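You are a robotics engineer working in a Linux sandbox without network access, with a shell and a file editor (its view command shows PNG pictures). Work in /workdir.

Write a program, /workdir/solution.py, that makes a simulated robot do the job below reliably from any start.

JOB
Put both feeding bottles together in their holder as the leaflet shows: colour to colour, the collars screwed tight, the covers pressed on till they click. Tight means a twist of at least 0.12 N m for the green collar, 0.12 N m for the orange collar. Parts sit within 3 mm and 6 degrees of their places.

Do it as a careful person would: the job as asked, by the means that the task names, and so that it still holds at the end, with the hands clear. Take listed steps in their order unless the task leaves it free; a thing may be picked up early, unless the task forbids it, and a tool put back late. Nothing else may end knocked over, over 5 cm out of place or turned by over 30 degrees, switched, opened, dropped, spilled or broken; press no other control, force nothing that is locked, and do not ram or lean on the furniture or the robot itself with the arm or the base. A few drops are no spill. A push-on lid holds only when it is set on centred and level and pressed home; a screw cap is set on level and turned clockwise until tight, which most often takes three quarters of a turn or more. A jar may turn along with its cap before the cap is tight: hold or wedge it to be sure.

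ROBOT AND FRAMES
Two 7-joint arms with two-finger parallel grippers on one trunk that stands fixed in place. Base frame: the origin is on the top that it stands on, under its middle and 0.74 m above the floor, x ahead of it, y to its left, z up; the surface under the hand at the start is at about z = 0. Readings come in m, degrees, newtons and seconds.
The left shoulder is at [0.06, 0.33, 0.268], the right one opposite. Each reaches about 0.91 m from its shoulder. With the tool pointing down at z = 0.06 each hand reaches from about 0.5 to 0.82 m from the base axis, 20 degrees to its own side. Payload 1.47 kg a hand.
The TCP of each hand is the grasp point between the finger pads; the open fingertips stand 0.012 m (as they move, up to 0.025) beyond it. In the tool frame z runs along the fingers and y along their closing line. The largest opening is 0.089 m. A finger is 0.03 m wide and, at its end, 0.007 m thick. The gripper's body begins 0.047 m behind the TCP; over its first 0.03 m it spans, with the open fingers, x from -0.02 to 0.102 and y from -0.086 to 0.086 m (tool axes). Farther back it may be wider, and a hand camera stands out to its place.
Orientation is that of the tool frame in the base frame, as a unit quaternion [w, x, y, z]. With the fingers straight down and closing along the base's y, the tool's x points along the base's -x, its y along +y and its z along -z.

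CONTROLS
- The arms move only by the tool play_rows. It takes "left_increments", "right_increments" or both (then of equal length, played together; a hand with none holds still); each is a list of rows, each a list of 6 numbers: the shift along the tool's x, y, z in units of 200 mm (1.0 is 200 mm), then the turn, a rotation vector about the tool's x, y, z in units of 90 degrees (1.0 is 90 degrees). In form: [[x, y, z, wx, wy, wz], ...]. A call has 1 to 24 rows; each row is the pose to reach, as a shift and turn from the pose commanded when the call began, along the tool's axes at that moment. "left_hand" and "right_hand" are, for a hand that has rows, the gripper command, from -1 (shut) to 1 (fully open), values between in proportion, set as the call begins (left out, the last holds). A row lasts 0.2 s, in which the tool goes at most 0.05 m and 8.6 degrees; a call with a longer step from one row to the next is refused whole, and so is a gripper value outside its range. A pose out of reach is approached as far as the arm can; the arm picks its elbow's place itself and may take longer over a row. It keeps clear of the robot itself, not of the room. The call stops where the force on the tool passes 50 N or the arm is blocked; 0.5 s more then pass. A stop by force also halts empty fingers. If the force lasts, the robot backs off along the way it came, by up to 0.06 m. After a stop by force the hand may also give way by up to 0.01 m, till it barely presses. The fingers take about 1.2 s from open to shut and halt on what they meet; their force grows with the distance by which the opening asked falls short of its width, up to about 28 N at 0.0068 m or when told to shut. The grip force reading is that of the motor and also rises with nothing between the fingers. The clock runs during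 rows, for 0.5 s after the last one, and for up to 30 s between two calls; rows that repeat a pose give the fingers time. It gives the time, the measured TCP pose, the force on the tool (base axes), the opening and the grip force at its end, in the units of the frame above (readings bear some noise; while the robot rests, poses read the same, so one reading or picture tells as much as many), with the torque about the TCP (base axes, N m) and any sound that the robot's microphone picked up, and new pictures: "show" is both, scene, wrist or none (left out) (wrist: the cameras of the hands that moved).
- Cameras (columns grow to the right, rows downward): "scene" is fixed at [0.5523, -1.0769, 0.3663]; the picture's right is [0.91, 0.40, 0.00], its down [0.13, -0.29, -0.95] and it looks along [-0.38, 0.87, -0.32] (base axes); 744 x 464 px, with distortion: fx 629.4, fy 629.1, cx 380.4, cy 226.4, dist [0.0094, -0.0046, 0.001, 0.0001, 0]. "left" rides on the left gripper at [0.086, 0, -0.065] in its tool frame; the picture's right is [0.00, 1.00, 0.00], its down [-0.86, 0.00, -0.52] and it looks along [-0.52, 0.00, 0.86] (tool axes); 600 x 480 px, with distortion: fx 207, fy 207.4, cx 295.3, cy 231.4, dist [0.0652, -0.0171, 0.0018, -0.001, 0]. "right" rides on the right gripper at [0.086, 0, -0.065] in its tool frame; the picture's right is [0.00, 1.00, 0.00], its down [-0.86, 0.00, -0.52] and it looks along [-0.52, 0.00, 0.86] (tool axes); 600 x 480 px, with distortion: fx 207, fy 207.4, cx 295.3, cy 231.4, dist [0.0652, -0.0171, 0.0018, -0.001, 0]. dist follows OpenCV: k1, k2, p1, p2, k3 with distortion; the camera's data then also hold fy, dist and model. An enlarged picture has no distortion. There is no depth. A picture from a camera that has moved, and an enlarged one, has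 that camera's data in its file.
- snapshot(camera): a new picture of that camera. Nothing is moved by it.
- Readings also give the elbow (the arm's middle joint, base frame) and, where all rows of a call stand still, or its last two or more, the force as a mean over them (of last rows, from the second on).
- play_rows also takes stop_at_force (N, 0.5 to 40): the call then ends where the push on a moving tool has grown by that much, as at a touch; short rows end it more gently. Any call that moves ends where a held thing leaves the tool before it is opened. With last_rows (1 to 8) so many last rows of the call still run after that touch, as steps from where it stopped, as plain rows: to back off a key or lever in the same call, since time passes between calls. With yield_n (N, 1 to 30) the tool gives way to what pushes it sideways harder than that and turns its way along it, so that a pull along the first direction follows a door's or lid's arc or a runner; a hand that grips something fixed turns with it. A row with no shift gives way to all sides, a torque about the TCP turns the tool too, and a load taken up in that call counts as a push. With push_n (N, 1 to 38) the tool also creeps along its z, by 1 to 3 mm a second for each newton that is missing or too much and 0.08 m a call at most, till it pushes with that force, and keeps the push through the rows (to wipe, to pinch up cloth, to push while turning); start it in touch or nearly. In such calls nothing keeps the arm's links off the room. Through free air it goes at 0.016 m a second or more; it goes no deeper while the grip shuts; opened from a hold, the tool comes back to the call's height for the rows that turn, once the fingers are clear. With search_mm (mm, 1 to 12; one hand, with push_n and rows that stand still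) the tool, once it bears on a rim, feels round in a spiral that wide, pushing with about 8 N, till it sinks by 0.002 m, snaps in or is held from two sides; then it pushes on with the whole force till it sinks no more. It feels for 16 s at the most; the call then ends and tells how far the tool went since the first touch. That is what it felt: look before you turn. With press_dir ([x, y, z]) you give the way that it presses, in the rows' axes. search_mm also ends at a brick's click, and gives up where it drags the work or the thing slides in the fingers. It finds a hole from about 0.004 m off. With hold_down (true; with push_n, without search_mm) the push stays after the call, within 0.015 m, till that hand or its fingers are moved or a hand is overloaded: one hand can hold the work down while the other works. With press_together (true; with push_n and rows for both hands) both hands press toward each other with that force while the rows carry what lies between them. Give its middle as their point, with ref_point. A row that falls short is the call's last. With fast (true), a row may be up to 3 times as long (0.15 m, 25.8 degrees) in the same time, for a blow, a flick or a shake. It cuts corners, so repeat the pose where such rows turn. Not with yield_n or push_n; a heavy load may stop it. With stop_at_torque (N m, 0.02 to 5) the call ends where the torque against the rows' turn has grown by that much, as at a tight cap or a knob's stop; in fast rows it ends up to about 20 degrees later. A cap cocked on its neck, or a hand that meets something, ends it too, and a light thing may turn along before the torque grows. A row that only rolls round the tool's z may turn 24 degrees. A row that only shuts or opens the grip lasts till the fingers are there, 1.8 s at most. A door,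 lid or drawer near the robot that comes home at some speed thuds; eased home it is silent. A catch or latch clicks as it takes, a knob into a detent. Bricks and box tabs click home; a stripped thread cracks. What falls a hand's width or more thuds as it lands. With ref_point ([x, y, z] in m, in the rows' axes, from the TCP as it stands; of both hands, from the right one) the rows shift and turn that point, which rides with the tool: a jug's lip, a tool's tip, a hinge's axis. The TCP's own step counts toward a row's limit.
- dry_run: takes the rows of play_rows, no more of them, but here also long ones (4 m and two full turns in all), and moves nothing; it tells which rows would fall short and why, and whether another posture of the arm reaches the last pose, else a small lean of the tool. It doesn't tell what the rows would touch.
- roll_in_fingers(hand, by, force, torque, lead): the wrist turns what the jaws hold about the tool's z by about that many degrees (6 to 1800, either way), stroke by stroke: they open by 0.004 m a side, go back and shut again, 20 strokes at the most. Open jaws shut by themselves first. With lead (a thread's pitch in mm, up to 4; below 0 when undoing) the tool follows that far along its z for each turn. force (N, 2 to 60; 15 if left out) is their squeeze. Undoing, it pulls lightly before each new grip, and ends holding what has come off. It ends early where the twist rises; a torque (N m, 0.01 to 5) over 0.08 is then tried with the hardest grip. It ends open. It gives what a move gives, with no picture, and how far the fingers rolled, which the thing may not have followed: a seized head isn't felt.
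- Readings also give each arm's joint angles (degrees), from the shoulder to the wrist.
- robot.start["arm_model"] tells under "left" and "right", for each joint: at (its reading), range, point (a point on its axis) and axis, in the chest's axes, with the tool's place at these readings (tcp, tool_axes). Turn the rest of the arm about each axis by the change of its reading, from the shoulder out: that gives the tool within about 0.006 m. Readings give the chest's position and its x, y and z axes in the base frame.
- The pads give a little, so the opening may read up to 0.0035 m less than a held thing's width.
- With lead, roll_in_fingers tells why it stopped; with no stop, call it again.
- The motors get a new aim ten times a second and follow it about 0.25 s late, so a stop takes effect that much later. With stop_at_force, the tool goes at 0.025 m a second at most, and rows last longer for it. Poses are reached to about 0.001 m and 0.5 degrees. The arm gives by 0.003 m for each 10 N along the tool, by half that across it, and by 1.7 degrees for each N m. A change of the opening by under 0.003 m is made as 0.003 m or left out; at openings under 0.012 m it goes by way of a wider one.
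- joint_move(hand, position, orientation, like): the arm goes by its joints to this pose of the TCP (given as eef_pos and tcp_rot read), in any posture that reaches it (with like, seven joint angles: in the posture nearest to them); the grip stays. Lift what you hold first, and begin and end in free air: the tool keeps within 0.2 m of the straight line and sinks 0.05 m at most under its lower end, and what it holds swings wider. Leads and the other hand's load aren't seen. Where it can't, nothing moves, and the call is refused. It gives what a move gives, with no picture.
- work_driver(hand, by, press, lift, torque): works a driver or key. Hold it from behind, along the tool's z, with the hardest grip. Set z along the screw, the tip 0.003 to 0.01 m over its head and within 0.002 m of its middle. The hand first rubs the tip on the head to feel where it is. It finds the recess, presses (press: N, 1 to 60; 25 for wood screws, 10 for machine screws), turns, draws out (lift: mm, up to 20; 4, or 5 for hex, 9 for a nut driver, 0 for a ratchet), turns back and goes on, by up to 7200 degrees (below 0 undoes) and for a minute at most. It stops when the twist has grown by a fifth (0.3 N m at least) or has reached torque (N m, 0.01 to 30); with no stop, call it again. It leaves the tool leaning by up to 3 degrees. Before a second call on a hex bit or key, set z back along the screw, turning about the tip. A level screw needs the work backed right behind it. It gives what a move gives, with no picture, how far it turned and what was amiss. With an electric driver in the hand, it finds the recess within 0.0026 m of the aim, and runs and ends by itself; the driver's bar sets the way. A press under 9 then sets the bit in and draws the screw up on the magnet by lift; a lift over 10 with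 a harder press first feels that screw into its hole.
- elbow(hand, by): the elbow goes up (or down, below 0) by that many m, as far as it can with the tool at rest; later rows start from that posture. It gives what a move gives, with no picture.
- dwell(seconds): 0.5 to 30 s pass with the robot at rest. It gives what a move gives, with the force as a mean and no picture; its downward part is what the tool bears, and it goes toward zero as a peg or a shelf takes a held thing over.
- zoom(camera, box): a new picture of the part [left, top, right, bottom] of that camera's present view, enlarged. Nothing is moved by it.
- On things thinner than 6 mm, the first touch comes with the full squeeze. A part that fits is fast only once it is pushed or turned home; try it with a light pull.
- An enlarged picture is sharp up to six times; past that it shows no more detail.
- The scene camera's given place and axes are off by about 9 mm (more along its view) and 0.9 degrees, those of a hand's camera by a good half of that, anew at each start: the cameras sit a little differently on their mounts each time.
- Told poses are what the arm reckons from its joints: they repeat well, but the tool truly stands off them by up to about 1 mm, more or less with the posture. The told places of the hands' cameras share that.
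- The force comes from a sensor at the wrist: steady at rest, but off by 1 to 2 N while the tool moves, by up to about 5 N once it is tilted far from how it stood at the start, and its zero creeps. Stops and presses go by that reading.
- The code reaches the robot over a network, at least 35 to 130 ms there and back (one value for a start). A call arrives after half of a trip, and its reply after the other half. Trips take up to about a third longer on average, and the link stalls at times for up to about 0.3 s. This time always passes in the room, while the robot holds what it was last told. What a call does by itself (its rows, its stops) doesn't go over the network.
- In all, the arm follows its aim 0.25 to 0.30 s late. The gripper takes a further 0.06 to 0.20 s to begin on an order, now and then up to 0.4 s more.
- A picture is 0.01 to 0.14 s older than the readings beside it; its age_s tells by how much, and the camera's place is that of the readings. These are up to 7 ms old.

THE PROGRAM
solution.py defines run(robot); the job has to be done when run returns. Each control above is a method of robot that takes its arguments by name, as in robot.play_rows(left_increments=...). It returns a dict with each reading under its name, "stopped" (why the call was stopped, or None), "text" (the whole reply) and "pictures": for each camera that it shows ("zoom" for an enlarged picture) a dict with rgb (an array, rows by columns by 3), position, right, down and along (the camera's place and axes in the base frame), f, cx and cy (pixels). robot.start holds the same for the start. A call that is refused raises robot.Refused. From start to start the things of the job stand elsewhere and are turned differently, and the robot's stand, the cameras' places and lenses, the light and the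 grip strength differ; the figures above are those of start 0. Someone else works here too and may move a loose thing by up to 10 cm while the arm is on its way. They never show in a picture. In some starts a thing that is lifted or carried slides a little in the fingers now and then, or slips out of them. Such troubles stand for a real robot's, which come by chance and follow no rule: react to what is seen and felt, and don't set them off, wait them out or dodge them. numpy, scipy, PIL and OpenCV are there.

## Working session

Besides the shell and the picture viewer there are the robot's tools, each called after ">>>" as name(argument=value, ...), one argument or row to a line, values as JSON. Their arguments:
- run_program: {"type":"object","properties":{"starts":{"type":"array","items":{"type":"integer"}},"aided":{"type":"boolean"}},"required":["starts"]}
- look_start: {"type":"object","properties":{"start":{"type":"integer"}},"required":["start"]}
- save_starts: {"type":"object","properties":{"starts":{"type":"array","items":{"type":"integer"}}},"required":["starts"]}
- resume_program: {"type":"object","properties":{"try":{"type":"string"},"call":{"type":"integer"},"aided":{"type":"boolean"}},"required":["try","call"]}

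Start 0 reads:
clock: 0.0
left_eef_pos: [0.3853, -0.0672, 0.341]
left_tcp_rot: [0.0, 0.0, 1.0, 0.0]
left_ft_force: [0.0, 0.0, 0.0]
left_wrist_torque: [0.0, 0.0, 0.0]
left_width: 0.0889
left_grip_force: 0.0
left_joint angles: [46.8, 7.1, 4.2, 89.8, -0.5, 83.1, -129.0]
left_elbow: [0.118, 0.2628, 0.5523]
right_eef_pos: [0.4136, -0.4894, 0.2907]
right_tcp_rot: [0.0, 0.0, 1.0, 0.001]
right_ft_force: [0.0, 0.0, 0.0]
right_wrist_torque: [0.0, 0.0, 0.0]
right_width: 0.0889
right_grip_force: 0.1
right_joint angles: [-60.8, -21.0, 31.3, 124.3, 11.3, 74.2, 145.7]
right_elbow: [0.0531, -0.2621, 0.558]
chest position: [0.0, 0.0001, 0.2681]
chest axes: [[1.0, -0.0002, 0.0], [0.0002, 1.0, 0.0], [0.0, 0.0, 1.0]]
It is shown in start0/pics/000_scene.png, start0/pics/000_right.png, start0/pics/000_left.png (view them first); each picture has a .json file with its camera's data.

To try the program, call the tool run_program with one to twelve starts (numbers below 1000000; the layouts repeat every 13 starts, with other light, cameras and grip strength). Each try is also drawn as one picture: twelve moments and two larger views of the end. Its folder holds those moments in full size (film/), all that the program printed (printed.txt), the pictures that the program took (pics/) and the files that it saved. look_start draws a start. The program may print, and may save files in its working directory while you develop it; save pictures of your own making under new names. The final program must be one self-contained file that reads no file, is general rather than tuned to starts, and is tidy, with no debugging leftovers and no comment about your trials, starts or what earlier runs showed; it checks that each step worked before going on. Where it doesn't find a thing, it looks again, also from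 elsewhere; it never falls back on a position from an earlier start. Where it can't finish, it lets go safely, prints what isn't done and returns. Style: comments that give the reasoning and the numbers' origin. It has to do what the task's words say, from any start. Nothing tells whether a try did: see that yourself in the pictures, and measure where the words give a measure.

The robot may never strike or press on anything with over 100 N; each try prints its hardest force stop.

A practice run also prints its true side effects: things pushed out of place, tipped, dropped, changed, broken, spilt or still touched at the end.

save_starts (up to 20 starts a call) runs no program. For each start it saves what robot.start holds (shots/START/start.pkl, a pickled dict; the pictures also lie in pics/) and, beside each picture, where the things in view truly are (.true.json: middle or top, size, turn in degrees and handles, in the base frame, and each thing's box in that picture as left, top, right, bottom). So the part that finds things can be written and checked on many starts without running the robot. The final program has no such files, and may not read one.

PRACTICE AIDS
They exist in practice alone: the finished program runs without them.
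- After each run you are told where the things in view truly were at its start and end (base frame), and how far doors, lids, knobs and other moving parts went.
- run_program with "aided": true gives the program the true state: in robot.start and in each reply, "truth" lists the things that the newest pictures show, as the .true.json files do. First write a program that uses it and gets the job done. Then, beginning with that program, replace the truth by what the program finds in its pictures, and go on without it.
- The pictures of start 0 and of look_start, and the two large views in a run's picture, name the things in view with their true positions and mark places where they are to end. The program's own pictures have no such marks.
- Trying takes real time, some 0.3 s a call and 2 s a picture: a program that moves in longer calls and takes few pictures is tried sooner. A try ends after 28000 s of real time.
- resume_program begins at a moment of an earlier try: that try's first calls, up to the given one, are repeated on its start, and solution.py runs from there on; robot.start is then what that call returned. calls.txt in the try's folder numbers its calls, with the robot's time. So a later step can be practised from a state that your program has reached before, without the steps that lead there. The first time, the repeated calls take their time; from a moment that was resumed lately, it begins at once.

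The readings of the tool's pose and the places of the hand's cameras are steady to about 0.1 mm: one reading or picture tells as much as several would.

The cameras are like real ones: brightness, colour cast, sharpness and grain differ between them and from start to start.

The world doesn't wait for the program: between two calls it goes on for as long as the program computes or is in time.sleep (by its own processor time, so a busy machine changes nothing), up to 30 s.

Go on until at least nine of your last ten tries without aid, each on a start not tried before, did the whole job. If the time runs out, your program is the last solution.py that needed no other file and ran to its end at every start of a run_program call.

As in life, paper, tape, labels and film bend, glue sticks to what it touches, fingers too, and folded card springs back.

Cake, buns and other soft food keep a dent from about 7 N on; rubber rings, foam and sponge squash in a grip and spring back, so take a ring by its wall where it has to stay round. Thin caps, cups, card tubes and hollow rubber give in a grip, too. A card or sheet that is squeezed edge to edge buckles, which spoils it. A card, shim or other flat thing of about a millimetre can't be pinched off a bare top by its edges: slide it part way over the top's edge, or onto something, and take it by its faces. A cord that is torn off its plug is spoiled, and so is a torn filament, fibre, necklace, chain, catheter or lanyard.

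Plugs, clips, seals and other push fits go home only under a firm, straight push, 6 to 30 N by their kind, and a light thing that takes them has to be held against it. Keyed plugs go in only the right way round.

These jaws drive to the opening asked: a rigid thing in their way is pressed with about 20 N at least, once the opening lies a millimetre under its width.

```bash
cd /workdir; ls -laR . | head -50; cat start0/pics/*.json; nproc; free -g; python3 -V
```

```text
.:
total 16
drwxr-xr-x  4 agent agent 4096 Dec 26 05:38 .
drwxr-xr-x 22 root  root  4096 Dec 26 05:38 ..
drwxr-xr-x  2 agent agent 4096 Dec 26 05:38 pics
drwxr-xr-x  3 agent agent 4096 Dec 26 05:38 start0

./pics:
total 8
drwxr-xr-x 2 agent agent 4096 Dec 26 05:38 .
drwxr-xr-x 4 agent agent 4096 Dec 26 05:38 ..

./start0:
total 12
drwxr-xr-x 3 agent agent 4096 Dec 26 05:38 .
drwxr-xr-x 4 agent agent 4096 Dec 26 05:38 ..
drwxr-xr-x 2 agent agent 4096 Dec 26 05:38 pics

./start0/pics:
total 1316
drwxr-xr-x 2 agent agent   4096 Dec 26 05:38 .
drwxr-xr-x 3 agent agent   4096 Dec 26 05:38 ..
-rw-r--r-- 1 agent agent    275 Jan  1  1970 000_left.json
-rw-r--r-- 1 agent agent 402696 Jan  1  1970 000_left.png
-rw-r--r-- 1 agent agent    274 Jan  1  1970 000_right.json
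-rw-r--r-- 1 agent agent 434250 Jan  1  1970 000_right.png
-rw-r--r-- 1 agent agent    274 Jan  1  1970 000_scene.json
-rw-r--r-- 1 agent agent 479603 Jan  1  1970 000_scene.png
{"position": [0.2991, -0.0678, 0.4062], "right": [0.001, 1.0, -0.0012], "down": [0.8563, -0.0002, 0.5165], "along": [0.5165, -0.0016, -0.8563], "f": 207.0, "cx": 295.3, "cy": 231.4, "fy": 207.4, "dist": [0.0652, -0.0171, 0.0018, -0.001, 0], "model": "radial", "age_s": 0.103}{"position": [0.3277, -0.4891, 0.355], "right": [0.0015, 1.0, 0.0005], "down": [0.8556, -0.0016, 0.5177], "along": [0.5177, -0.0003, -0.8556], "f": 207.0, "cx": 295.3, "cy": 231.4, "fy": 207.4, "dist": [0.0652, -0.0171, 0.0018, -0.001, 0], "model": "radial", "age_s": 0.089}{"position": [0.5523, -1.0769, 0.3663], "right": [0.9149, 0.4038, 0.0], "down": [0.1273, -0.2884, -0.949], "along": [-0.3832, 0.8682, -0.3153], "f": 629.4, "cx": 380.4, "cy": 226.4, "fy": 629.1, "dist": [0.0094, -0.0046, 0.001, 0.0001, 0], "model": "radial", "age_s": 0.082}2
               total        used        free      shared  buff/cache   available
Mem:               3           0           3           0           0           3
Swap:              0           0           0
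Python 3.13.15
```

View /workdir/start0/pics/000_scene.png

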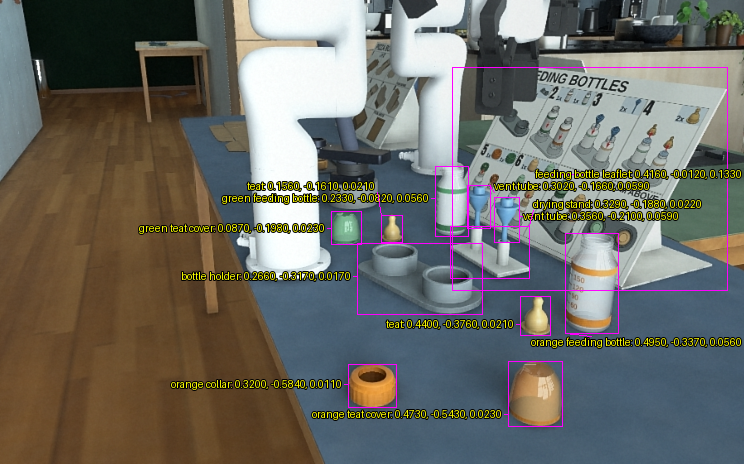

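View /workdir/start0/pics/000_right.png

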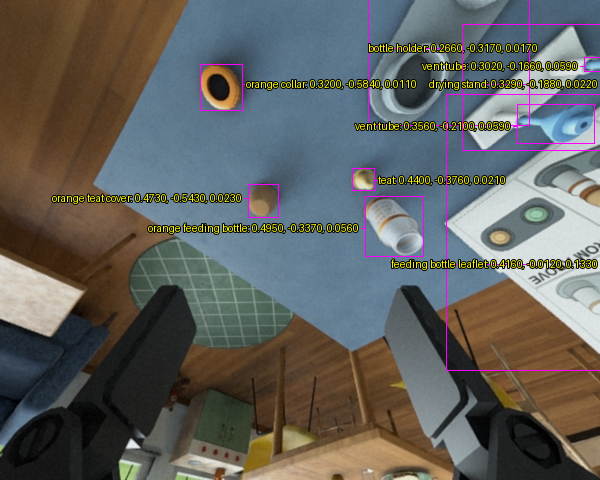

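View /workdir/start0/pics/000_left.png

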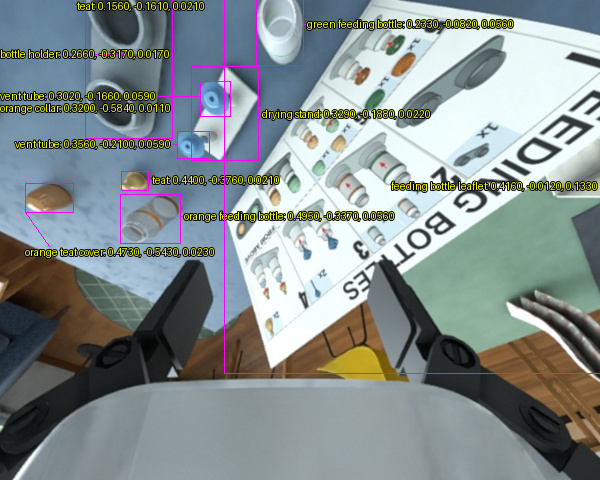

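>>> save_starts(
  starts=[0,1,2,3,4,5,6,7,8,9,10,11,12,13,14,15,16,17,18,19],
)

```text
shots/0: start.pkl, pics/000_scene.true.json, pics/000_right.true.json, pics/000_left.true.json
shots/1: start.pkl, pics/000_scene.true.json, pics/000_right.true.json, pics/000_left.true.json
shots/2: start.pkl, pics/000_scene.true.json, pics/000_right.true.json, pics/000_left.true.json
shots/3: start.pkl, pics/000_scene.true.json, pics/000_right.true.json, pics/000_left.true.json
shots/4: start.pkl, pics/000_scene.true.json, pics/000_right.true.json, pics/000_left.true.json
shots/5: start.pkl, pics/000_scene.true.json, pics/000_right.true.json, pics/000_left.true.json
shots/6: start.pkl, pics/000_scene.true.json, pics/000_right.true.json, pics/000_left.true.json
shots/7: start.pkl, pics/000_scene.true.json, pics/000_right.true.json, pics/000_left.true.json
shots/8: start.pkl, pics/000_scene.true.json, pics/000_right.true.json, pics/000_left.true.json
start 9: the simulator could not run this start; take another
shots/10: start.pkl, pics/000_scene.true.json, pics/000_right.true.json, pics/000_left.true.json
shots/11: start.pkl, pics/000_scene.true.json, pics/000_right.true.json, pics/000_left.true.json
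shots/12: start.pkl, pics/000_scene.true.json, pics/000_right.true.json, pics/000_left.true.json
shots/13: start.pkl, pics/000_scene.true.json, pics/000_right.true.json, pics/000_left.true.json
shots/14: start.pkl, pics/000_scene.true.json, pics/000_right.true.json, pics/000_left.true.json
shots/15: start.pkl, pics/000_scene.true.json, pics/000_right.true.json, pics/000_left.true.json
shots/16: start.pkl, pics/000_scene.true.json, pics/000_right.true.json, pics/000_left.true.json
shots/17: start.pkl, pics/000_scene.true.json, pics/000_right.true.json, pics/000_left.true.json
shots/18: start.pkl, pics/000_scene.true.json, pics/000_right.true.json, pics/000_left.true.json
shots/19: start.pkl, pics/000_scene.true.json, pics/000_right.true.json, pics/000_left.true.json
```

>>> look_start(
  start=1,
)

```text
clock: 0.0
left_eef_pos: [0.3879, -0.0486, 0.2444]
left_tcp_rot: [-0.001, 0.0, 1.0, 0.001]
left_ft_force: [0.0, 0.0, 0.0]
left_wrist_torque: [0.0, 0.0, 0.0]
left_width: 0.0888
left_grip_force: 0.0
left_joint angles: [46.4, 5.5, 2.8, 107.7, -0.3, 67.0, -130.7]
left_elbow: [0.113, 0.27, 0.5551]
right_eef_pos: [0.3925, -0.4609, 0.3168]
right_tcp_rot: [0.0, 0.0, 1.0, -0.001]
right_ft_force: [0.0, 0.0, 0.0]
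right_wrist_torque: [0.0, 0.0, 0.0]
right_width: 0.0888
right_grip_force: 0.1
right_joint angles: [-59.4, -28.2, 29.9, 125.1, 13.8, 80.1, 145.1]
right_elbow: [0.0318, -0.232, 0.5479]
chest position: [-0.0, -0.0001, 0.2679]
chest axes: [[1.0, -0.0002, 0.0], [0.0002, 1.0, 0.0], [0.0, 0.0, 1.0]]
pictures: runs/002_start1/pics/000_scene.png, runs/002_start1/pics/000_right.png, runs/002_start1/pics/000_left.png
```

```bash
cd /workdir; ls -R shots/0 runs; cat shots/0/pics/000_scene.true.json; echo; python3 -c "
import pickle
s=pickle.load(open('shots/0/start.pkl','rb'))
for k,v in s.items():
    if k=='pictures':
        for c,p in v.items(): print(c,{a:(b if a!='rgb' else b.shape) for a,b in p.items()})
    else: print(k,repr(v))
"; pip list 2>/dev/null; which gcc g++ cc clang
```

```text
runs:
002_start1

runs/002_start1:
pics

runs/002_start1/pics:
000_left.json
000_left.png
000_right.json
000_right.png
000_scene.json
000_scene.png

shots/0:
pics
start.pkl

shots/0/pics:
000_left.json
000_left.png
000_left.true.json
000_right.json
000_right.png
000_right.true.json
000_scene.json
000_scene.png
000_scene.true.json
{"time_s": 0.0, "things": [{"name": "bottle holder", "centre": [0.266, -0.317, 0.017], "size": [0.2, 0.09, 0.034], "yaw": -27.0, "tilt": 0, "foot_top_z": [0.0, 0.034], "box": [357, 243, 482, 314]}, {"name": "green feeding bottle", "centre": [0.233, -0.082, 0.056], "size": [0.052, 0.052, 0.112], "yaw": -72.0, "tilt": 0, "foot_top_z": [0.0, 0.112], "box": [435, 166, 468, 236]}, {"name": "vent tube", "centre": [0.302, -0.166, 0.059], "size": [0.035, 0.035, 0.101], "yaw": -39.0, "tilt": 0, "foot_top_z": [0.008, 0.109], "box": [467, 185, 490, 228]}, {"name": "teat", "centre": [0.156, -0.161, 0.021], "size": [0.035, 0.035, 0.042], "yaw": -49.0, "tilt": 0, "foot_top_z":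 [0.0, 0.042], "box": [381, 215, 402, 242]}, {"name": "orange feeding bottle", "centre": [0.495, -0.337, 0.056], "size": [0.052, 0.052, 0.112], "yaw": -49.0, "tilt": 0, "foot_top_z": [0.0, 0.112], "box": [565, 233, 618, 333]}, {"name": "vent tube", "centre": [0.356, -0.21, 0.059], "size": [0.035, 0.035, 0.101], "yaw": -39.0, "tilt": 0, "foot_top_z": [0.008, 0.109], "box": [494, 197, 519, 242]}, {"name": "teat", "centre": [0.44, -0.376, 0.021], "size": [0.035, 0.035, 0.042], "yaw": -68.0, "tilt": 0, "foot_top_z": [0.0, 0.042], "box": [520, 296, 550, 335]}, {"name": "green teat cover", "centre": [0.087, -0.198, 0.023], "size": [0.05, 0.05, 0.046], "yaw": 70.0, "tilt": 0, "foot_top_z": [0.0, 0.047], "box": [331, 211, 361, 244]}, {"name": "orange collar", "centre": [0.32, -0.584, 0.011], "size": [0.047, 0.047, 0.022], "yaw": 56.0, "tilt": 0, "foot_top_z": [0.0, 0.022], "box": [348, 364, 396, 407]}, {"name": "orange teat cover", "centre": [0.473, -0.543, 0.023], "size": [0.05, 0.05, 0.046], "yaw": 48.0, "tilt": 0, "foot_top_z": [0.0, 0.047], "box": [508, 361, 562, 426]}, {"name": "feeding bottle leaflet", "centre": [0.416, -0.012, 0.133], "size": [0.42, 0.193, 0.265], "yaw": -38.0, "tilt": 0, "foot_top_z": [0.0, 0.265], "box": [452, 67, 727, 290]}, {"name": "drying stand", "centre": [0.329, -0.188, 0.022], "size": [0.13, 0.06, 0.044], "yaw": -39.0, "tilt": 0, "foot_top_z": [0.0, 0.044], "box": [450, 226, 529, 278]}]}
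stopped None
text 'clock: 0.0\nleft_eef_pos: [0.3853, -0.0672, 0.341]\nleft_tcp_rot: [0.0, 0.0, 1.0, 0.0]\nleft_ft_force: [0.0, 0.0, 0.0]\nleft_wrist_torque: [0.0, 0.0, 0.0]\nleft_width: 0.0889\nleft_grip_force: 0.0\nleft_joint angles: [46.8, 7.1, 4.2, 89.8, -0.5, 83.1, -129.0]\nleft_elbow: [0.118, 0.2628, 0.5523]\nright_eef_pos: [0.4136, -0.4894, 0.2907]\nright_tcp_rot: [0.0, 0.0, 1.0, 0.001]\nright_ft_force: [0.0, 0.0, 0.0]\nright_wrist_torque: [0.0, 0.0, 0.0]\nright_width: 0.0889\nright_grip_force: 0.1\nright_joint angles: [-60.8, -21.0, 31.3, 124.3, 11.3, 74.2, 145.7]\nright_elbow: [0.0531, -0.2621, 0.558]\nchest position: [0.0, 0.0001, 0.2681]\nchest axes: [[1.0, -0.0002, 0.0], [0.0002, 1.0, 0.0], [0.0, 0.0, 1.0]]'
clock 0.0
left_eef_pos [0.3853, -0.0672, 0.341]
left_tcp_rot [0.0, 0.0, 1.0, 0.0]
left_ft_force [0.0, 0.0, 0.0]
left_wrist_torque [0.0, 0.0, 0.0]
left_width 0.0889
left_grip_force 0.0
left_joint angles [46.8, 7.1, 4.2, 89.8, -0.5, 83.1, -129.0]
left_elbow [0.118, 0.2628, 0.5523]
right_eef_pos [0.4136, -0.4894, 0.2907]
right_tcp_rot [0.0, 0.0, 1.0, 0.001]
right_ft_force [0.0, 0.0, 0.0]
right_wrist_torque [0.0, 0.0, 0.0]
right_width 0.0889
right_grip_force 0.1
right_joint angles [-60.8, -21.0, 31.3, 124.3, 11.3, 74.2, 145.7]
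right_elbow [0.0531, -0.2621, 0.558]
chest position [0.0, 0.0001, 0.2681]
chest axes [[1.0, -0.0002, 0.0], [0.0002, 1.0, 0.0], [0.0, 0.0, 1.0]]
scene {'position': array([ 0.5523, -1.0769,  0.3663]), 'right': array([0.9149, 0.4038, 0.    ]), 'down': array([ 0.1273, -0.2884, -0.949 ]), 'along': array([-0.3832,  0.8682, -0.3153]), 'f': 629.4, 'cx': 380.4, 'cy': 226.4, 'fy': 629.1, 'dist': array([ 0.0094, -0.0046,  0.001 ,  0.0001,  0.    ]), 'model': 'radial', 'age_s': 0.082, 'rgb': (464, 744, 3)}
right {'position': array([ 0.3277, -0.4891,  0.355 ]), 'right': array([1.5e-03, 1.0e+00, 5.0e-04]), 'down': array([ 0.8556, -0.0016,  0.5177]), 'along': array([ 5.177e-01, -3.000e-04, -8.556e-01]), 'f': 207.0, 'cx': 295.3, 'cy': 231.4, 'fy': 207.4, 'dist': array([ 0.0652, -0.0171,  0.0018, -0.001 ,  0.    ]), 'model': 'radial', 'age_s': 0.089, 'rgb': (480, 600, 3)}
left {'position': array([ 0.2991, -0.0678,  0.4062]), 'right': array([ 0.001 ,  1.    , -0.0012]), 'down': array([ 8.563e-01, -2.000e-04,  5.165e-01]), 'along': array([ 0.5165, -0.0016, -0.8563]), 'f': 207.0, 'cx': 295.3, 'cy': 231.4, 'fy': 207.4, 'dist': array([ 0.0652, -0.0171,  0.0018, -0.001 ,  0.    ]), 'model': 'radial', 'age_s': 0.103, 'rgb': (480, 600, 3)}
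arm_model {'left': {'at': [46.78, 7.11, 4.21, 89.84, -0.49, 83.09, -128.96], 'range': [[-175.0, 175.0], [-116.0, 118.0], [-175.0, 175.0], [-3.0, 181.0], [-175.0, 175.0], [-95.0, 178.0], [-175.0, 175.0]], 'point': [[0.06, 0.33, 0.0], [0.06, 0.33, 0.0], [0.0848, 0.3036, 0.2908], [0.1176, 0.2631, 0.2843], [0.3379, -0.0081, 0.3199], [0.3379, -0.0081, 0.3199], [0.3856, -0.0672, 0.2228]], 'axis': [[0.0, 0.0, -1.0], [0.7288, 0.6847, 0.0], [-0.0848, 0.0903, -0.9923], [0.7767, 0.6298, -0.0091], [-0.6244, 0.7717, 0.1207], [0.7774, 0.629, -0.0006], [0.0008, 0.0, 1.0]], 'slides': [False, False, False, False, False, False, False], 'tcp': [0.3855, -0.0672, 0.073], 'tool_axes': [[-1.0, -0.0003, 0.0008], [-0.0003, 1.0, 0.0], [-0.0008, 0.0, -1.0]]}, 'right': {'at': [-60.82, -21.0, 31.29, 124.25, 11.25, 74.22, 145.67], 'range': [[-175.0, 175.0], [-116.0, 118.0], [-175.0, 175.0], [-3.0, 181.0], [-175.0, 175.0], [-95.0, 178.0], [-175.0, 175.0]], 'point': [[0.06, -0.33, 0.0], [0.06, -0.33, 0.0], [0.0088, -0.2383, 0.2736], [0.053, -0.2616, 0.2897], [0.3507, -0.4467, 0.2696], [0.3507, -0.4467, 0.2696], [0.4135, -0.4895, 0.1725]], 'axis': [[0.0, 0.0, 1.0], [0.8731, 0.4875, 0.0], [-0.1747, 0.3129, 0.9336], [0.5098, 0.8399, -0.1861], [0.7946, -0.5426, -0.2723], [0.5644, 0.8255, 0.0017], [0.0007, 0.0016, -1.0]], 'slides': [False, False, False, False, False, False, False], 'tcp': [0.4136, -0.4892, 0.0227], 'tool_axes': [[-1.0, 0.0005, -0.0007], [0.0005, 1.0, 0.0016], [0.0007, 0.0016, -1.0]]}}which: no gcc in (/usr/local/sbin:/usr/local/bin:/usr/sbin:/usr/bin:/sbin:/bin)
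which: no g++ in (/usr/local/sbin:/usr/local/bin:/usr/sbin:/usr/bin:/sbin:/bin)
which: no cc in (/usr/local/sbin:/usr/local/bin:/usr/sbin:/usr/bin:/sbin:/bin)
which: no clang in (/usr/local/sbin:/usr/local/bin:/usr/sbin:/usr/bin:/sbin:/bin)
```

View /workdir/runs/002_start1/pics/000_scene.png

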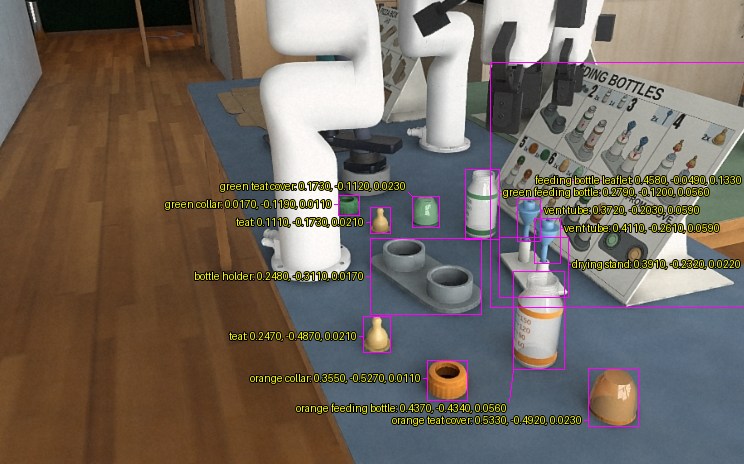

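```bash
cd /workdir; mkdir -p dev out; cat > dev/mont.py <<'E'
import sys,cv2,numpy as np
def mont(files,cols,out,scale=1.0,labels=None):
    ims=[cv2.imread(f) if isinstance(f,str) else f for f in files]
    h=max(i.shape[0] for i in ims); w=max(i.shape[1] for i in ims)
    rows=(len(ims)+cols-1)//cols
    M=np.zeros((rows*h,cols*w,3),np.uint8)
    for k,i in enumerate(ims):
        i=i.copy()
        if labels: cv2.putText(i,str(labels[k]),(5,22),0,0.7,(0,255,255),2)
        M[k//cols*h:k//cols*h+i.shape[0],k%cols*w:k%cols*w+i.shape[1]]=i
    if scale!=1: M=cv2.resize(M,None,fx=scale,fy=scale,interpolation=cv2.INTER_AREA if scale<1 else cv2.INTER_CUBIC)
    cv2.imwrite(out,M)
if __name__=='__main__':
    mont(sys.argv[4:],int(sys.argv[2]),sys.argv[1],float(sys.argv[3]),[f.split('/')[-1][:-4] for f in sys.argv[4:]])
E
python3 -c "
import sys; sys.path.insert(0,'dev')
from mont import *
S=[2,3,4,5,6,7]
mont([f'shots/{s}/pics/000_scene.png' for s in S],2,'out/m1.png',1,S)
S=[8,10,11,12,13,14]
mont([f'shots/{s}/pics/000_scene.png' for s in S],2,'out/m2.png',1,S)
"
python3 - <<'E'
import json,glob,pickle
for s in range(20):
    if s==9: continue
    T={}
    for c in ['scene','left','right']:
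        for t in json.load(open(f'/workdir/shots/{s}/pics/000_{c}.true.json'))['things']:
            T[(t['name'],tuple(t['centre']))]=t
    st=pickle.load(open(f'/workdir/shots/{s}/start.pkl','rb'))
    print(s,'L',st['left_eef_pos'],'R',st['right_eef_pos'],'cam',st['pictures']['scene']['position'],st['chest position'])
    if s<15:
      for k in sorted(T): print('    ',k[0],k[1],T[k]['size'],T[k]['yaw'])
E
```

```text
0 L [0.3853, -0.0672, 0.341] R [0.4136, -0.4894, 0.2907] cam [ 0.5523 -1.0769  0.3663] [0.0, 0.0001, 0.2681]
     bottle holder (0.266, -0.317, 0.017) [0.2, 0.09, 0.034] -27.0
     drying stand (0.329, -0.188, 0.022) [0.13, 0.06, 0.044] -39.0
     feeding bottle leaflet (0.416, -0.012, 0.133) [0.42, 0.193, 0.265] -38.0
     green feeding bottle (0.233, -0.082, 0.056) [0.052, 0.052, 0.112] -72.0
     green teat cover (0.087, -0.198, 0.023) [0.05, 0.05, 0.046] 70.0
     orange collar (0.32, -0.584, 0.011) [0.047, 0.047, 0.022] 56.0
     orange feeding bottle (0.495, -0.337, 0.056) [0.052, 0.052, 0.112] -49.0
     orange teat cover (0.473, -0.543, 0.023) [0.05, 0.05, 0.046] 48.0
     teat (0.156, -0.161, 0.021) [0.035, 0.035, 0.042] -49.0
     teat (0.44, -0.376, 0.021) [0.035, 0.035, 0.042] -68.0
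     vent tube (0.302, -0.166, 0.059) [0.035, 0.035, 0.101] -39.0
     vent tube (0.356, -0.21, 0.059) [0.035, 0.035, 0.101] -39.0
1 L [0.3879, -0.0486, 0.2444] R [0.3925, -0.4609, 0.3168] cam [ 0.5159 -1.0735  0.4727] [-0.0, -0.0001, 0.2679]
     bottle holder (0.248, -0.311, 0.017) [0.2, 0.09, 0.034] -31.0
     drying stand (0.391, -0.232, 0.022) [0.13, 0.06, 0.044] -57.0
     feeding bottle leaflet (0.458, -0.049, 0.133) [0.42, 0.193, 0.265] -47.0
     green collar (0.017, -0.119, 0.011) [0.047, 0.047, 0.022] 68.0
     green feeding bottle (0.279, -0.12, 0.056) [0.052, 0.052, 0.112] -61.0
     green teat cover (0.173, -0.112, 0.023) [0.05, 0.05, 0.046] 51.0
     orange collar (0.355, -0.527, 0.011) [0.047, 0.047, 0.022] 43.0
     orange feeding bottle (0.437, -0.434, 0.056) [0.052, 0.052, 0.112] -44.0
     orange teat cover (0.533, -0.492, 0.023) [0.05, 0.05, 0.046] 82.0
     teat (0.111, -0.173, 0.021) [0.035, 0.035, 0.042] -55.0
     teat (0.247, -0.487, 0.021) [0.035, 0.035, 0.042] -78.0
     vent tube (0.372, -0.203, 0.059) [0.035, 0.035, 0.101] -57.0
     vent tube (0.411, -0.261, 0.059) [0.035, 0.035, 0.101] -57.0
2 L [0.384, -0.0762, 0.3478] R [0.4133, -0.4732, 0.2762] cam [-0.4459  0.131   0.3083] [0.0001, -0.0001, 0.268]
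     bottle holder (0.258, -0.348, 0.017) [0.2, 0.09, 0.034] -66.0
     drying stand (0.361, -0.198, 0.022) [0.13, 0.06, 0.044] -71.0
     feeding bottle leaflet (0.461, -0.027, 0.133) [0.42, 0.193, 0.265] -46.0
     green collar (-0.048, -0.206, 0.011) [0.047, 0.047, 0.022] 54.0
     green feeding bottle (0.164, -0.096, 0.056) [0.052, 0.052, 0.112] -63.0
     green teat cover (0.209, 0.01, 0.023) [0.05, 0.05, 0.046] 16.0
     orange collar (0.4, -0.542, 0.011) [0.047, 0.047, 0.022] 17.0
     orange feeding bottle (0.451, -0.284, 0.056) [0.052, 0.052, 0.112] -60.0
     orange teat cover (0.522, -0.476, 0.023) [0.05, 0.05, 0.046] 74.0
     teat (0.058, -0.212, 0.021) [0.035, 0.035, 0.042] -17.0
     teat (0.388, -0.451, 0.021) [0.035, 0.035, 0.042] -78.0
     vent tube (0.35, -0.165, 0.059) [0.035, 0.035, 0.101] -71.0
     vent tube (0.372, -0.231, 0.059) [0.035, 0.035, 0.101] -71.0
3 L [0.3899, -0.0362, 0.3017] R [0.4007, -0.4994, 0.3149] cam [ 0.5979 -1.066   0.3103] [0.0, -0.0, 0.2679]
     bottle holder (0.221, -0.289, 0.017) [0.2, 0.09, 0.034] -42.0
     drying stand (0.358, -0.223, 0.022) [0.13, 0.06, 0.044] -56.0
     feeding bottle leaflet (0.54, -0.14, 0.133) [0.42, 0.193, 0.265] -51.0
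     green collar (0.016, -0.169, 0.011) [0.047, 0.047, 0.022] 26.0
     green feeding bottle (0.283, -0.13, 0.056) [0.052, 0.052, 0.112] -53.0
     green teat cover (0.163, -0.049, 0.023) [0.05, 0.05, 0.046] 46.0
     orange collar (0.387, -0.59, 0.011) [0.047, 0.047, 0.022] 32.0
     orange feeding bottle (0.463, -0.355, 0.056) [0.052, 0.052, 0.112] -83.0
     orange teat cover (0.477, -0.511, 0.023) [0.05, 0.05, 0.046] 69.0
     teat (0.141, -0.13, 0.021) [0.035, 0.035, 0.042] -14.0
     teat (0.292, -0.52, 0.021) [0.035, 0.035, 0.042] -25.0
     vent tube (0.338, -0.194, 0.059) [0.035, 0.035, 0.101] -56.0
     vent tube (0.377, -0.252, 0.059) [0.035, 0.035, 0.101] -56.0
4 L [0.4621, -0.0189, 0.2822] R [0.357, -0.5324, 0.3223] cam [ 0.5757 -0.9612  0.4894] [0.0, -0.0, 0.2678]
     bottle holder (0.251, -0.285, 0.017) [0.2, 0.09, 0.034] -53.0
     drying stand (0.346, -0.219, 0.022) [0.13, 0.06, 0.044] -45.0
     feeding bottle leaflet (0.444, -0.08, 0.133) [0.42, 0.193, 0.265] -50.0
     green collar (0.012, -0.091, 0.011) [0.047, 0.047, 0.022] 44.0
     green feeding bottle (0.192, -0.081, 0.056) [0.052, 0.052, 0.112] -45.0
     green teat cover (0.113, -0.015, 0.023) [0.05, 0.05, 0.046] 34.0
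     orange collar (0.4, -0.517, 0.011) [0.047, 0.047, 0.022] 15.0
     orange feeding bottle (0.404, -0.364, 0.056) [0.052, 0.052, 0.112] -47.0
     orange teat cover (0.445, -0.428, 0.023) [0.05, 0.05, 0.046] 61.0
     teat (0.159, -0.15, 0.021) [0.035, 0.035, 0.042] -18.0
     teat (0.26, -0.461, 0.021) [0.035, 0.035, 0.042] -79.0
     vent tube (0.322, -0.195, 0.059) [0.035, 0.035, 0.101] -45.0
     vent tube (0.371, -0.244, 0.059) [0.035, 0.035, 0.101] -45.0
5 L [0.3863, -0.0671, 0.3329] R [0.4044, -0.4973, 0.2926] cam [ 0.6955 -1.0406  0.3073] [0.0, -0.0001, 0.2681]
     bottle holder (0.248, -0.306, 0.017) [0.2, 0.09, 0.034] -65.0
     drying stand (0.353, -0.168, 0.022) [0.13, 0.06, 0.044] -50.0
     feeding bottle leaflet (0.429, -0.022, 0.133) [0.42, 0.193, 0.265] -45.0
     green feeding bottle (0.251, -0.084, 0.056) [0.052, 0.052, 0.112] -33.0
     green teat cover (0.141, -0.051, 0.023) [0.05, 0.05, 0.046] 18.0
     orange collar (0.447, -0.424, 0.011) [0.047, 0.047, 0.022] 44.0
     orange feeding bottle (0.447, -0.278, 0.056) [0.052, 0.052, 0.112] -53.0
     orange teat cover (0.519, -0.502, 0.023) [0.05, 0.05, 0.046] 57.0
     teat (0.083, -0.212, 0.021) [0.035, 0.035, 0.042] -45.0
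     teat (0.34, -0.504, 0.021) [0.035, 0.035, 0.042] -45.0
     vent tube (0.33, -0.141, 0.059) [0.035, 0.035, 0.101] -50.0
     vent tube (0.375, -0.195, 0.059) [0.035, 0.035, 0.101] -50.0
6 L [0.4555, -0.0807, 0.2527] R [0.4442, -0.4859, 0.2968] cam [-0.9458 -0.4996  0.5332] [-0.0001, 0.0001, 0.268]
     bottle holder (0.15, -0.243, 0.017) [0.2, 0.09, 0.034] -52.0
     drying stand (0.211, -0.15, 0.022) [0.13, 0.06, 0.044] -50.0
     feeding bottle leaflet (0.384, 0.027, 0.133) [0.42, 0.193, 0.265] -36.0
     green collar (-0.033, -0.205, 0.011) [0.047, 0.047, 0.022] 26.0
     green feeding bottle (0.135, -0.046, 0.056) [0.052, 0.052, 0.112] -56.0
     orange collar (0.373, -0.471, 0.011) [0.047, 0.047, 0.022] 81.0
     orange feeding bottle (0.359, -0.226, 0.056) [0.052, 0.052, 0.112] -78.0
     orange teat cover (0.413, -0.387, 0.023) [0.05, 0.05, 0.046] 41.0
     teat (0.006, -0.138, 0.021) [0.035, 0.035, 0.042] -61.0
     teat (0.184, -0.427, 0.021) [0.035, 0.035, 0.042] -70.0
     vent tube (0.189, -0.123, 0.059) [0.035, 0.035, 0.101] -50.0
     vent tube (0.234, -0.177, 0.059) [0.035, 0.035, 0.101] -50.0
7 L [0.4629, -0.0015, 0.3267] R [0.3649, -0.4131, 0.3452] cam [ 0.4585 -1.0515  0.4932] [-0.0001, -0.0, 0.268]
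     bottle holder (0.217, -0.294, 0.017) [0.2, 0.09, 0.034] -34.0
     drying stand (0.354, -0.244, 0.022) [0.13, 0.06, 0.044] -32.0
     feeding bottle leaflet (0.537, -0.149, 0.133) [0.42, 0.193, 0.265] -56.0
     green collar (0.034, -0.118, 0.011) [0.047, 0.047, 0.022] 45.0
     green feeding bottle (0.19, -0.08, 0.056) [0.052, 0.052, 0.112] -60.0
     green teat cover (0.127, -0.009, 0.023) [0.05, 0.05, 0.046] 21.0
     orange collar (0.337, -0.563, 0.011) [0.047, 0.047, 0.022] 63.0
     orange feeding bottle (0.399, -0.371, 0.056) [0.052, 0.052, 0.112] -65.0
     orange teat cover (0.489, -0.555, 0.023) [0.05, 0.05, 0.046] 18.0
     teat (0.11, -0.152, 0.021) [0.035, 0.035, 0.042] -20.0
     teat (0.37, -0.442, 0.021) [0.035, 0.035, 0.042] -56.0
     vent tube (0.324, -0.225, 0.059) [0.035, 0.035, 0.101] -32.0
     vent tube (0.384, -0.262, 0.059) [0.035, 0.035, 0.101] -32.0
8 L [0.4616, -0.0356, 0.268] R [0.3897, -0.5088, 0.3126] cam [ 0.684  -1.0407  0.3876] [-0.0, 0.0001, 0.268]
     bottle holder (0.271, -0.319, 0.017) [0.2, 0.09, 0.034] -42.0
     drying stand (0.309, -0.178, 0.022) [0.13, 0.06, 0.044] -47.0
     feeding bottle leaflet (0.555, -0.156, 0.133) [0.42, 0.193, 0.265] -39.0
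     green collar (0.028, -0.152, 0.011) [0.047, 0.047, 0.022] 60.0
     green feeding bottle (0.24, -0.064, 0.056) [0.052, 0.052, 0.112] -25.0
     green teat cover (0.191, 0.021, 0.023) [0.05, 0.05, 0.046] 72.0
     orange collar (0.258, -0.534, 0.011) [0.047, 0.047, 0.022] 50.0
     orange feeding bottle (0.461, -0.387, 0.056) [0.052, 0.052, 0.112] -60.0
     orange teat cover (0.42, -0.555, 0.023) [0.05, 0.05, 0.046] 38.0
     teat (0.138, -0.167, 0.021) [0.035, 0.035, 0.042] -81.0
     teat (0.216, -0.473, 0.021) [0.035, 0.035, 0.042] -28.0
     vent tube (0.285, -0.153, 0.059) [0.035, 0.035, 0.101] -47.0
     vent tube (0.332, -0.204, 0.059) [0.035, 0.035, 0.101] -47.0
10 L [0.462, -0.0305, 0.2899] R [0.4106, -0.4913, 0.2655] cam [ 0.668  -1.0042  0.3111] [-0.0001, 0.0001, 0.2681]
     bottle holder (0.249, -0.301, 0.017) [0.2, 0.09, 0.034] -52.0
     drying stand (0.369, -0.228, 0.022) [0.13, 0.06, 0.044] -28.0
     feeding bottle leaflet (0.481, -0.085, 0.133) [0.42, 0.193, 0.265] -48.0
     green collar (0.006, -0.175, 0.011) [0.047, 0.047, 0.022] 30.0
     green feeding bottle (0.181, -0.104, 0.056) [0.052, 0.052, 0.112] -45.0
     green teat cover (0.176, 0.0, 0.023) [0.05, 0.05, 0.046] 49.0
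     orange collar (0.331, -0.594, 0.011) [0.047, 0.047, 0.022] 56.0
     orange feeding bottle (0.488, -0.379, 0.056) [0.052, 0.052, 0.112] -25.0
     orange teat cover (0.38, -0.481, 0.023) [0.05, 0.05, 0.046] 35.0
     teat (0.083, -0.21, 0.021) [0.035, 0.035, 0.042] -39.0
     teat (0.345, -0.409, 0.021) [0.035, 0.035, 0.042] -55.0
     vent tube (0.338, -0.211, 0.059) [0.035, 0.035, 0.101] -28.0
     vent tube (0.4, -0.244, 0.059) [0.035, 0.035, 0.101] -28.0
11 L [0.4621, -0.0199, 0.3468] R [0.4413, -0.4642, 0.2748] cam [ 0.6278 -1.8236  0.5284] [0.0001, 0.0, 0.2681]
     bottle holder (0.245, -0.289, 0.017) [0.2, 0.09, 0.034] -61.0
     drying stand (0.321, -0.167, 0.022) [0.13, 0.06, 0.044] -43.0
     feeding bottle leaflet (0.45, -0.052, 0.133) [0.42, 0.193, 0.265] -49.0
     green feeding bottle (0.196, -0.114, 0.056) [0.052, 0.052, 0.112] -63.0
     green teat cover (0.053, -0.09, 0.023) [0.05, 0.05, 0.046] 73.0
     orange collar (0.418, -0.588, 0.011) [0.047, 0.047, 0.022] 45.0
     orange feeding bottle (0.451, -0.282, 0.056) [0.052, 0.052, 0.112] -37.0
     orange teat cover (0.462, -0.384, 0.023) [0.05, 0.05, 0.046] 73.0
     teat (0.143, -0.164, 0.021) [0.035, 0.035, 0.042] -85.0
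     teat (0.413, -0.475, 0.021) [0.035, 0.035, 0.042] -68.0
     vent tube (0.296, -0.143, 0.059) [0.035, 0.035, 0.101] -43.0
     vent tube (0.347, -0.191, 0.059) [0.035, 0.035, 0.101] -43.0
12 L [0.3862, -0.0659, 0.3488] R [0.5498, -0.3298, 0.2157] cam [ 0.6928 -1.059   0.4307] [-0.0, 0.0001, 0.2681]
     bottle holder (0.322, -0.421, 0.017) [0.2, 0.09, 0.034] -74.0
     drying stand (0.475, -0.309, 0.022) [0.13, 0.06, 0.044] -70.0
     feeding bottle leaflet (0.593, -0.161, 0.133) [0.42, 0.193, 0.265] -39.0
     green collar (0.041, -0.22, 0.011) [0.047, 0.047, 0.022] 41.0
     green feeding bottle (0.336, -0.163, 0.056) [0.052, 0.052, 0.112] -49.0
     green teat cover (0.17, -0.254, 0.023) [0.05, 0.05, 0.046] 16.0
     orange collar (0.463, -0.623, 0.011) [0.047, 0.047, 0.022] 53.0
     orange feeding bottle (0.506, -0.481, 0.056) [0.052, 0.052, 0.112] -17.0
     orange teat cover (0.576, -0.548, 0.023) [0.05, 0.05, 0.046] 60.0
     teat (0.359, -0.248, 0.021) [0.035, 0.035, 0.042] -46.0
     teat (0.427, -0.536, 0.021) [0.035, 0.035, 0.042] -82.0
     vent tube (0.463, -0.276, 0.059) [0.035, 0.035, 0.101] -70.0
     vent tube (0.487, -0.342, 0.059) [0.035, 0.035, 0.101] -70.0
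13 L [0.4625, -0.017, 0.3152] R [0.3549, -0.4809, 0.3273] cam [ 1.2013 -2.7216  0.917 ] [0.0001, -0.0, 0.2681]
     bottle holder (0.266, -0.317, 0.017) [0.2, 0.09, 0.034] -27.0
     drying stand (0.329, -0.188, 0.022) [0.13, 0.06, 0.044] -39.0
     feeding bottle leaflet (0.416, -0.012, 0.133) [0.42, 0.193, 0.265] -38.0
     green feeding bottle (0.233, -0.082, 0.056) [0.052, 0.052, 0.112] -72.0
     green teat cover (0.087, -0.198, 0.023) [0.05, 0.05, 0.046] 70.0
     orange collar (0.32, -0.584, 0.011) [0.047, 0.047, 0.022] 56.0
     orange feeding bottle (0.495, -0.337, 0.056) [0.052, 0.052, 0.112] -49.0
     orange teat cover (0.473, -0.543, 0.023) [0.05, 0.05, 0.046] 48.0
     teat (0.156, -0.161, 0.021) [0.035, 0.035, 0.042] -49.0
     teat (0.44, -0.376, 0.021) [0.035, 0.035, 0.042] -68.0
     vent tube (0.302, -0.166, 0.059) [0.035, 0.035, 0.101] -39.0
     vent tube (0.356, -0.21, 0.059) [0.035, 0.035, 0.101] -39.0
14 L [0.456, -0.0796, 0.2544] R [0.3686, -0.5504, 0.3373] cam [ 0.7457 -1.3195  0.6002] [-0.0001, -0.0, 0.2678]
     bottle holder (0.248, -0.311, 0.017) [0.2, 0.09, 0.034] -31.0
     drying stand (0.391, -0.232, 0.022) [0.13, 0.06, 0.044] -57.0
     feeding bottle leaflet (0.458, -0.049, 0.133) [0.42, 0.193, 0.265] -47.0
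     green collar (0.017, -0.119, 0.011) [0.047, 0.047, 0.022] 68.0
     green feeding bottle (0.279, -0.12, 0.056) [0.052, 0.052, 0.112] -61.0
     green teat cover (0.173, -0.112, 0.023) [0.05, 0.05, 0.046] 51.0
     orange collar (0.355, -0.527, 0.011) [0.047, 0.047, 0.022] 43.0
     orange feeding bottle (0.437, -0.434, 0.056) [0.052, 0.052, 0.112] -44.0
     orange teat cover (0.533, -0.492, 0.023) [0.05, 0.05, 0.046] 82.0
     teat (0.111, -0.173, 0.021) [0.035, 0.035, 0.042] -55.0
     teat (0.247, -0.487, 0.021) [0.035, 0.035, 0.042] -78.0
     vent tube (0.372, -0.203, 0.059) [0.035, 0.035, 0.101] -57.0
     vent tube (0.411, -0.261, 0.059) [0.035, 0.035, 0.101] -57.0
15 L [0.4547, -0.086, 0.2519] R [0.3031, -0.4593, 0.2716] cam [ 0.5923 -1.0337  0.455 ] [-0.0001, 0.0001, 0.2679]
16 L [0.4625, -0.0244, 0.2934] R [0.3535, -0.4714, 0.3527] cam [ 0.6469 -1.0306  0.3881] [-0.0, -0.0002, 0.268]
17 L [0.4625, -0.003, 0.3108] R [0.4277, -0.4559, 0.3306] cam [ 0.4629 -1.0528  0.3556] [-0.0, 0.0, 0.2681]
18 L [0.3901, -0.0352, 0.2587] R [0.3591, -0.5306, 0.3152] cam [-0.448   0.0518  0.3216] [0.0001, -0.0002, 0.2679]
19 L [0.3838, -0.0775, 0.2998] R [0.3599, -0.5304, 0.3343] cam [ 0.667  -0.9189  0.4729] [-0.0, -0.0001, 0.268]
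```

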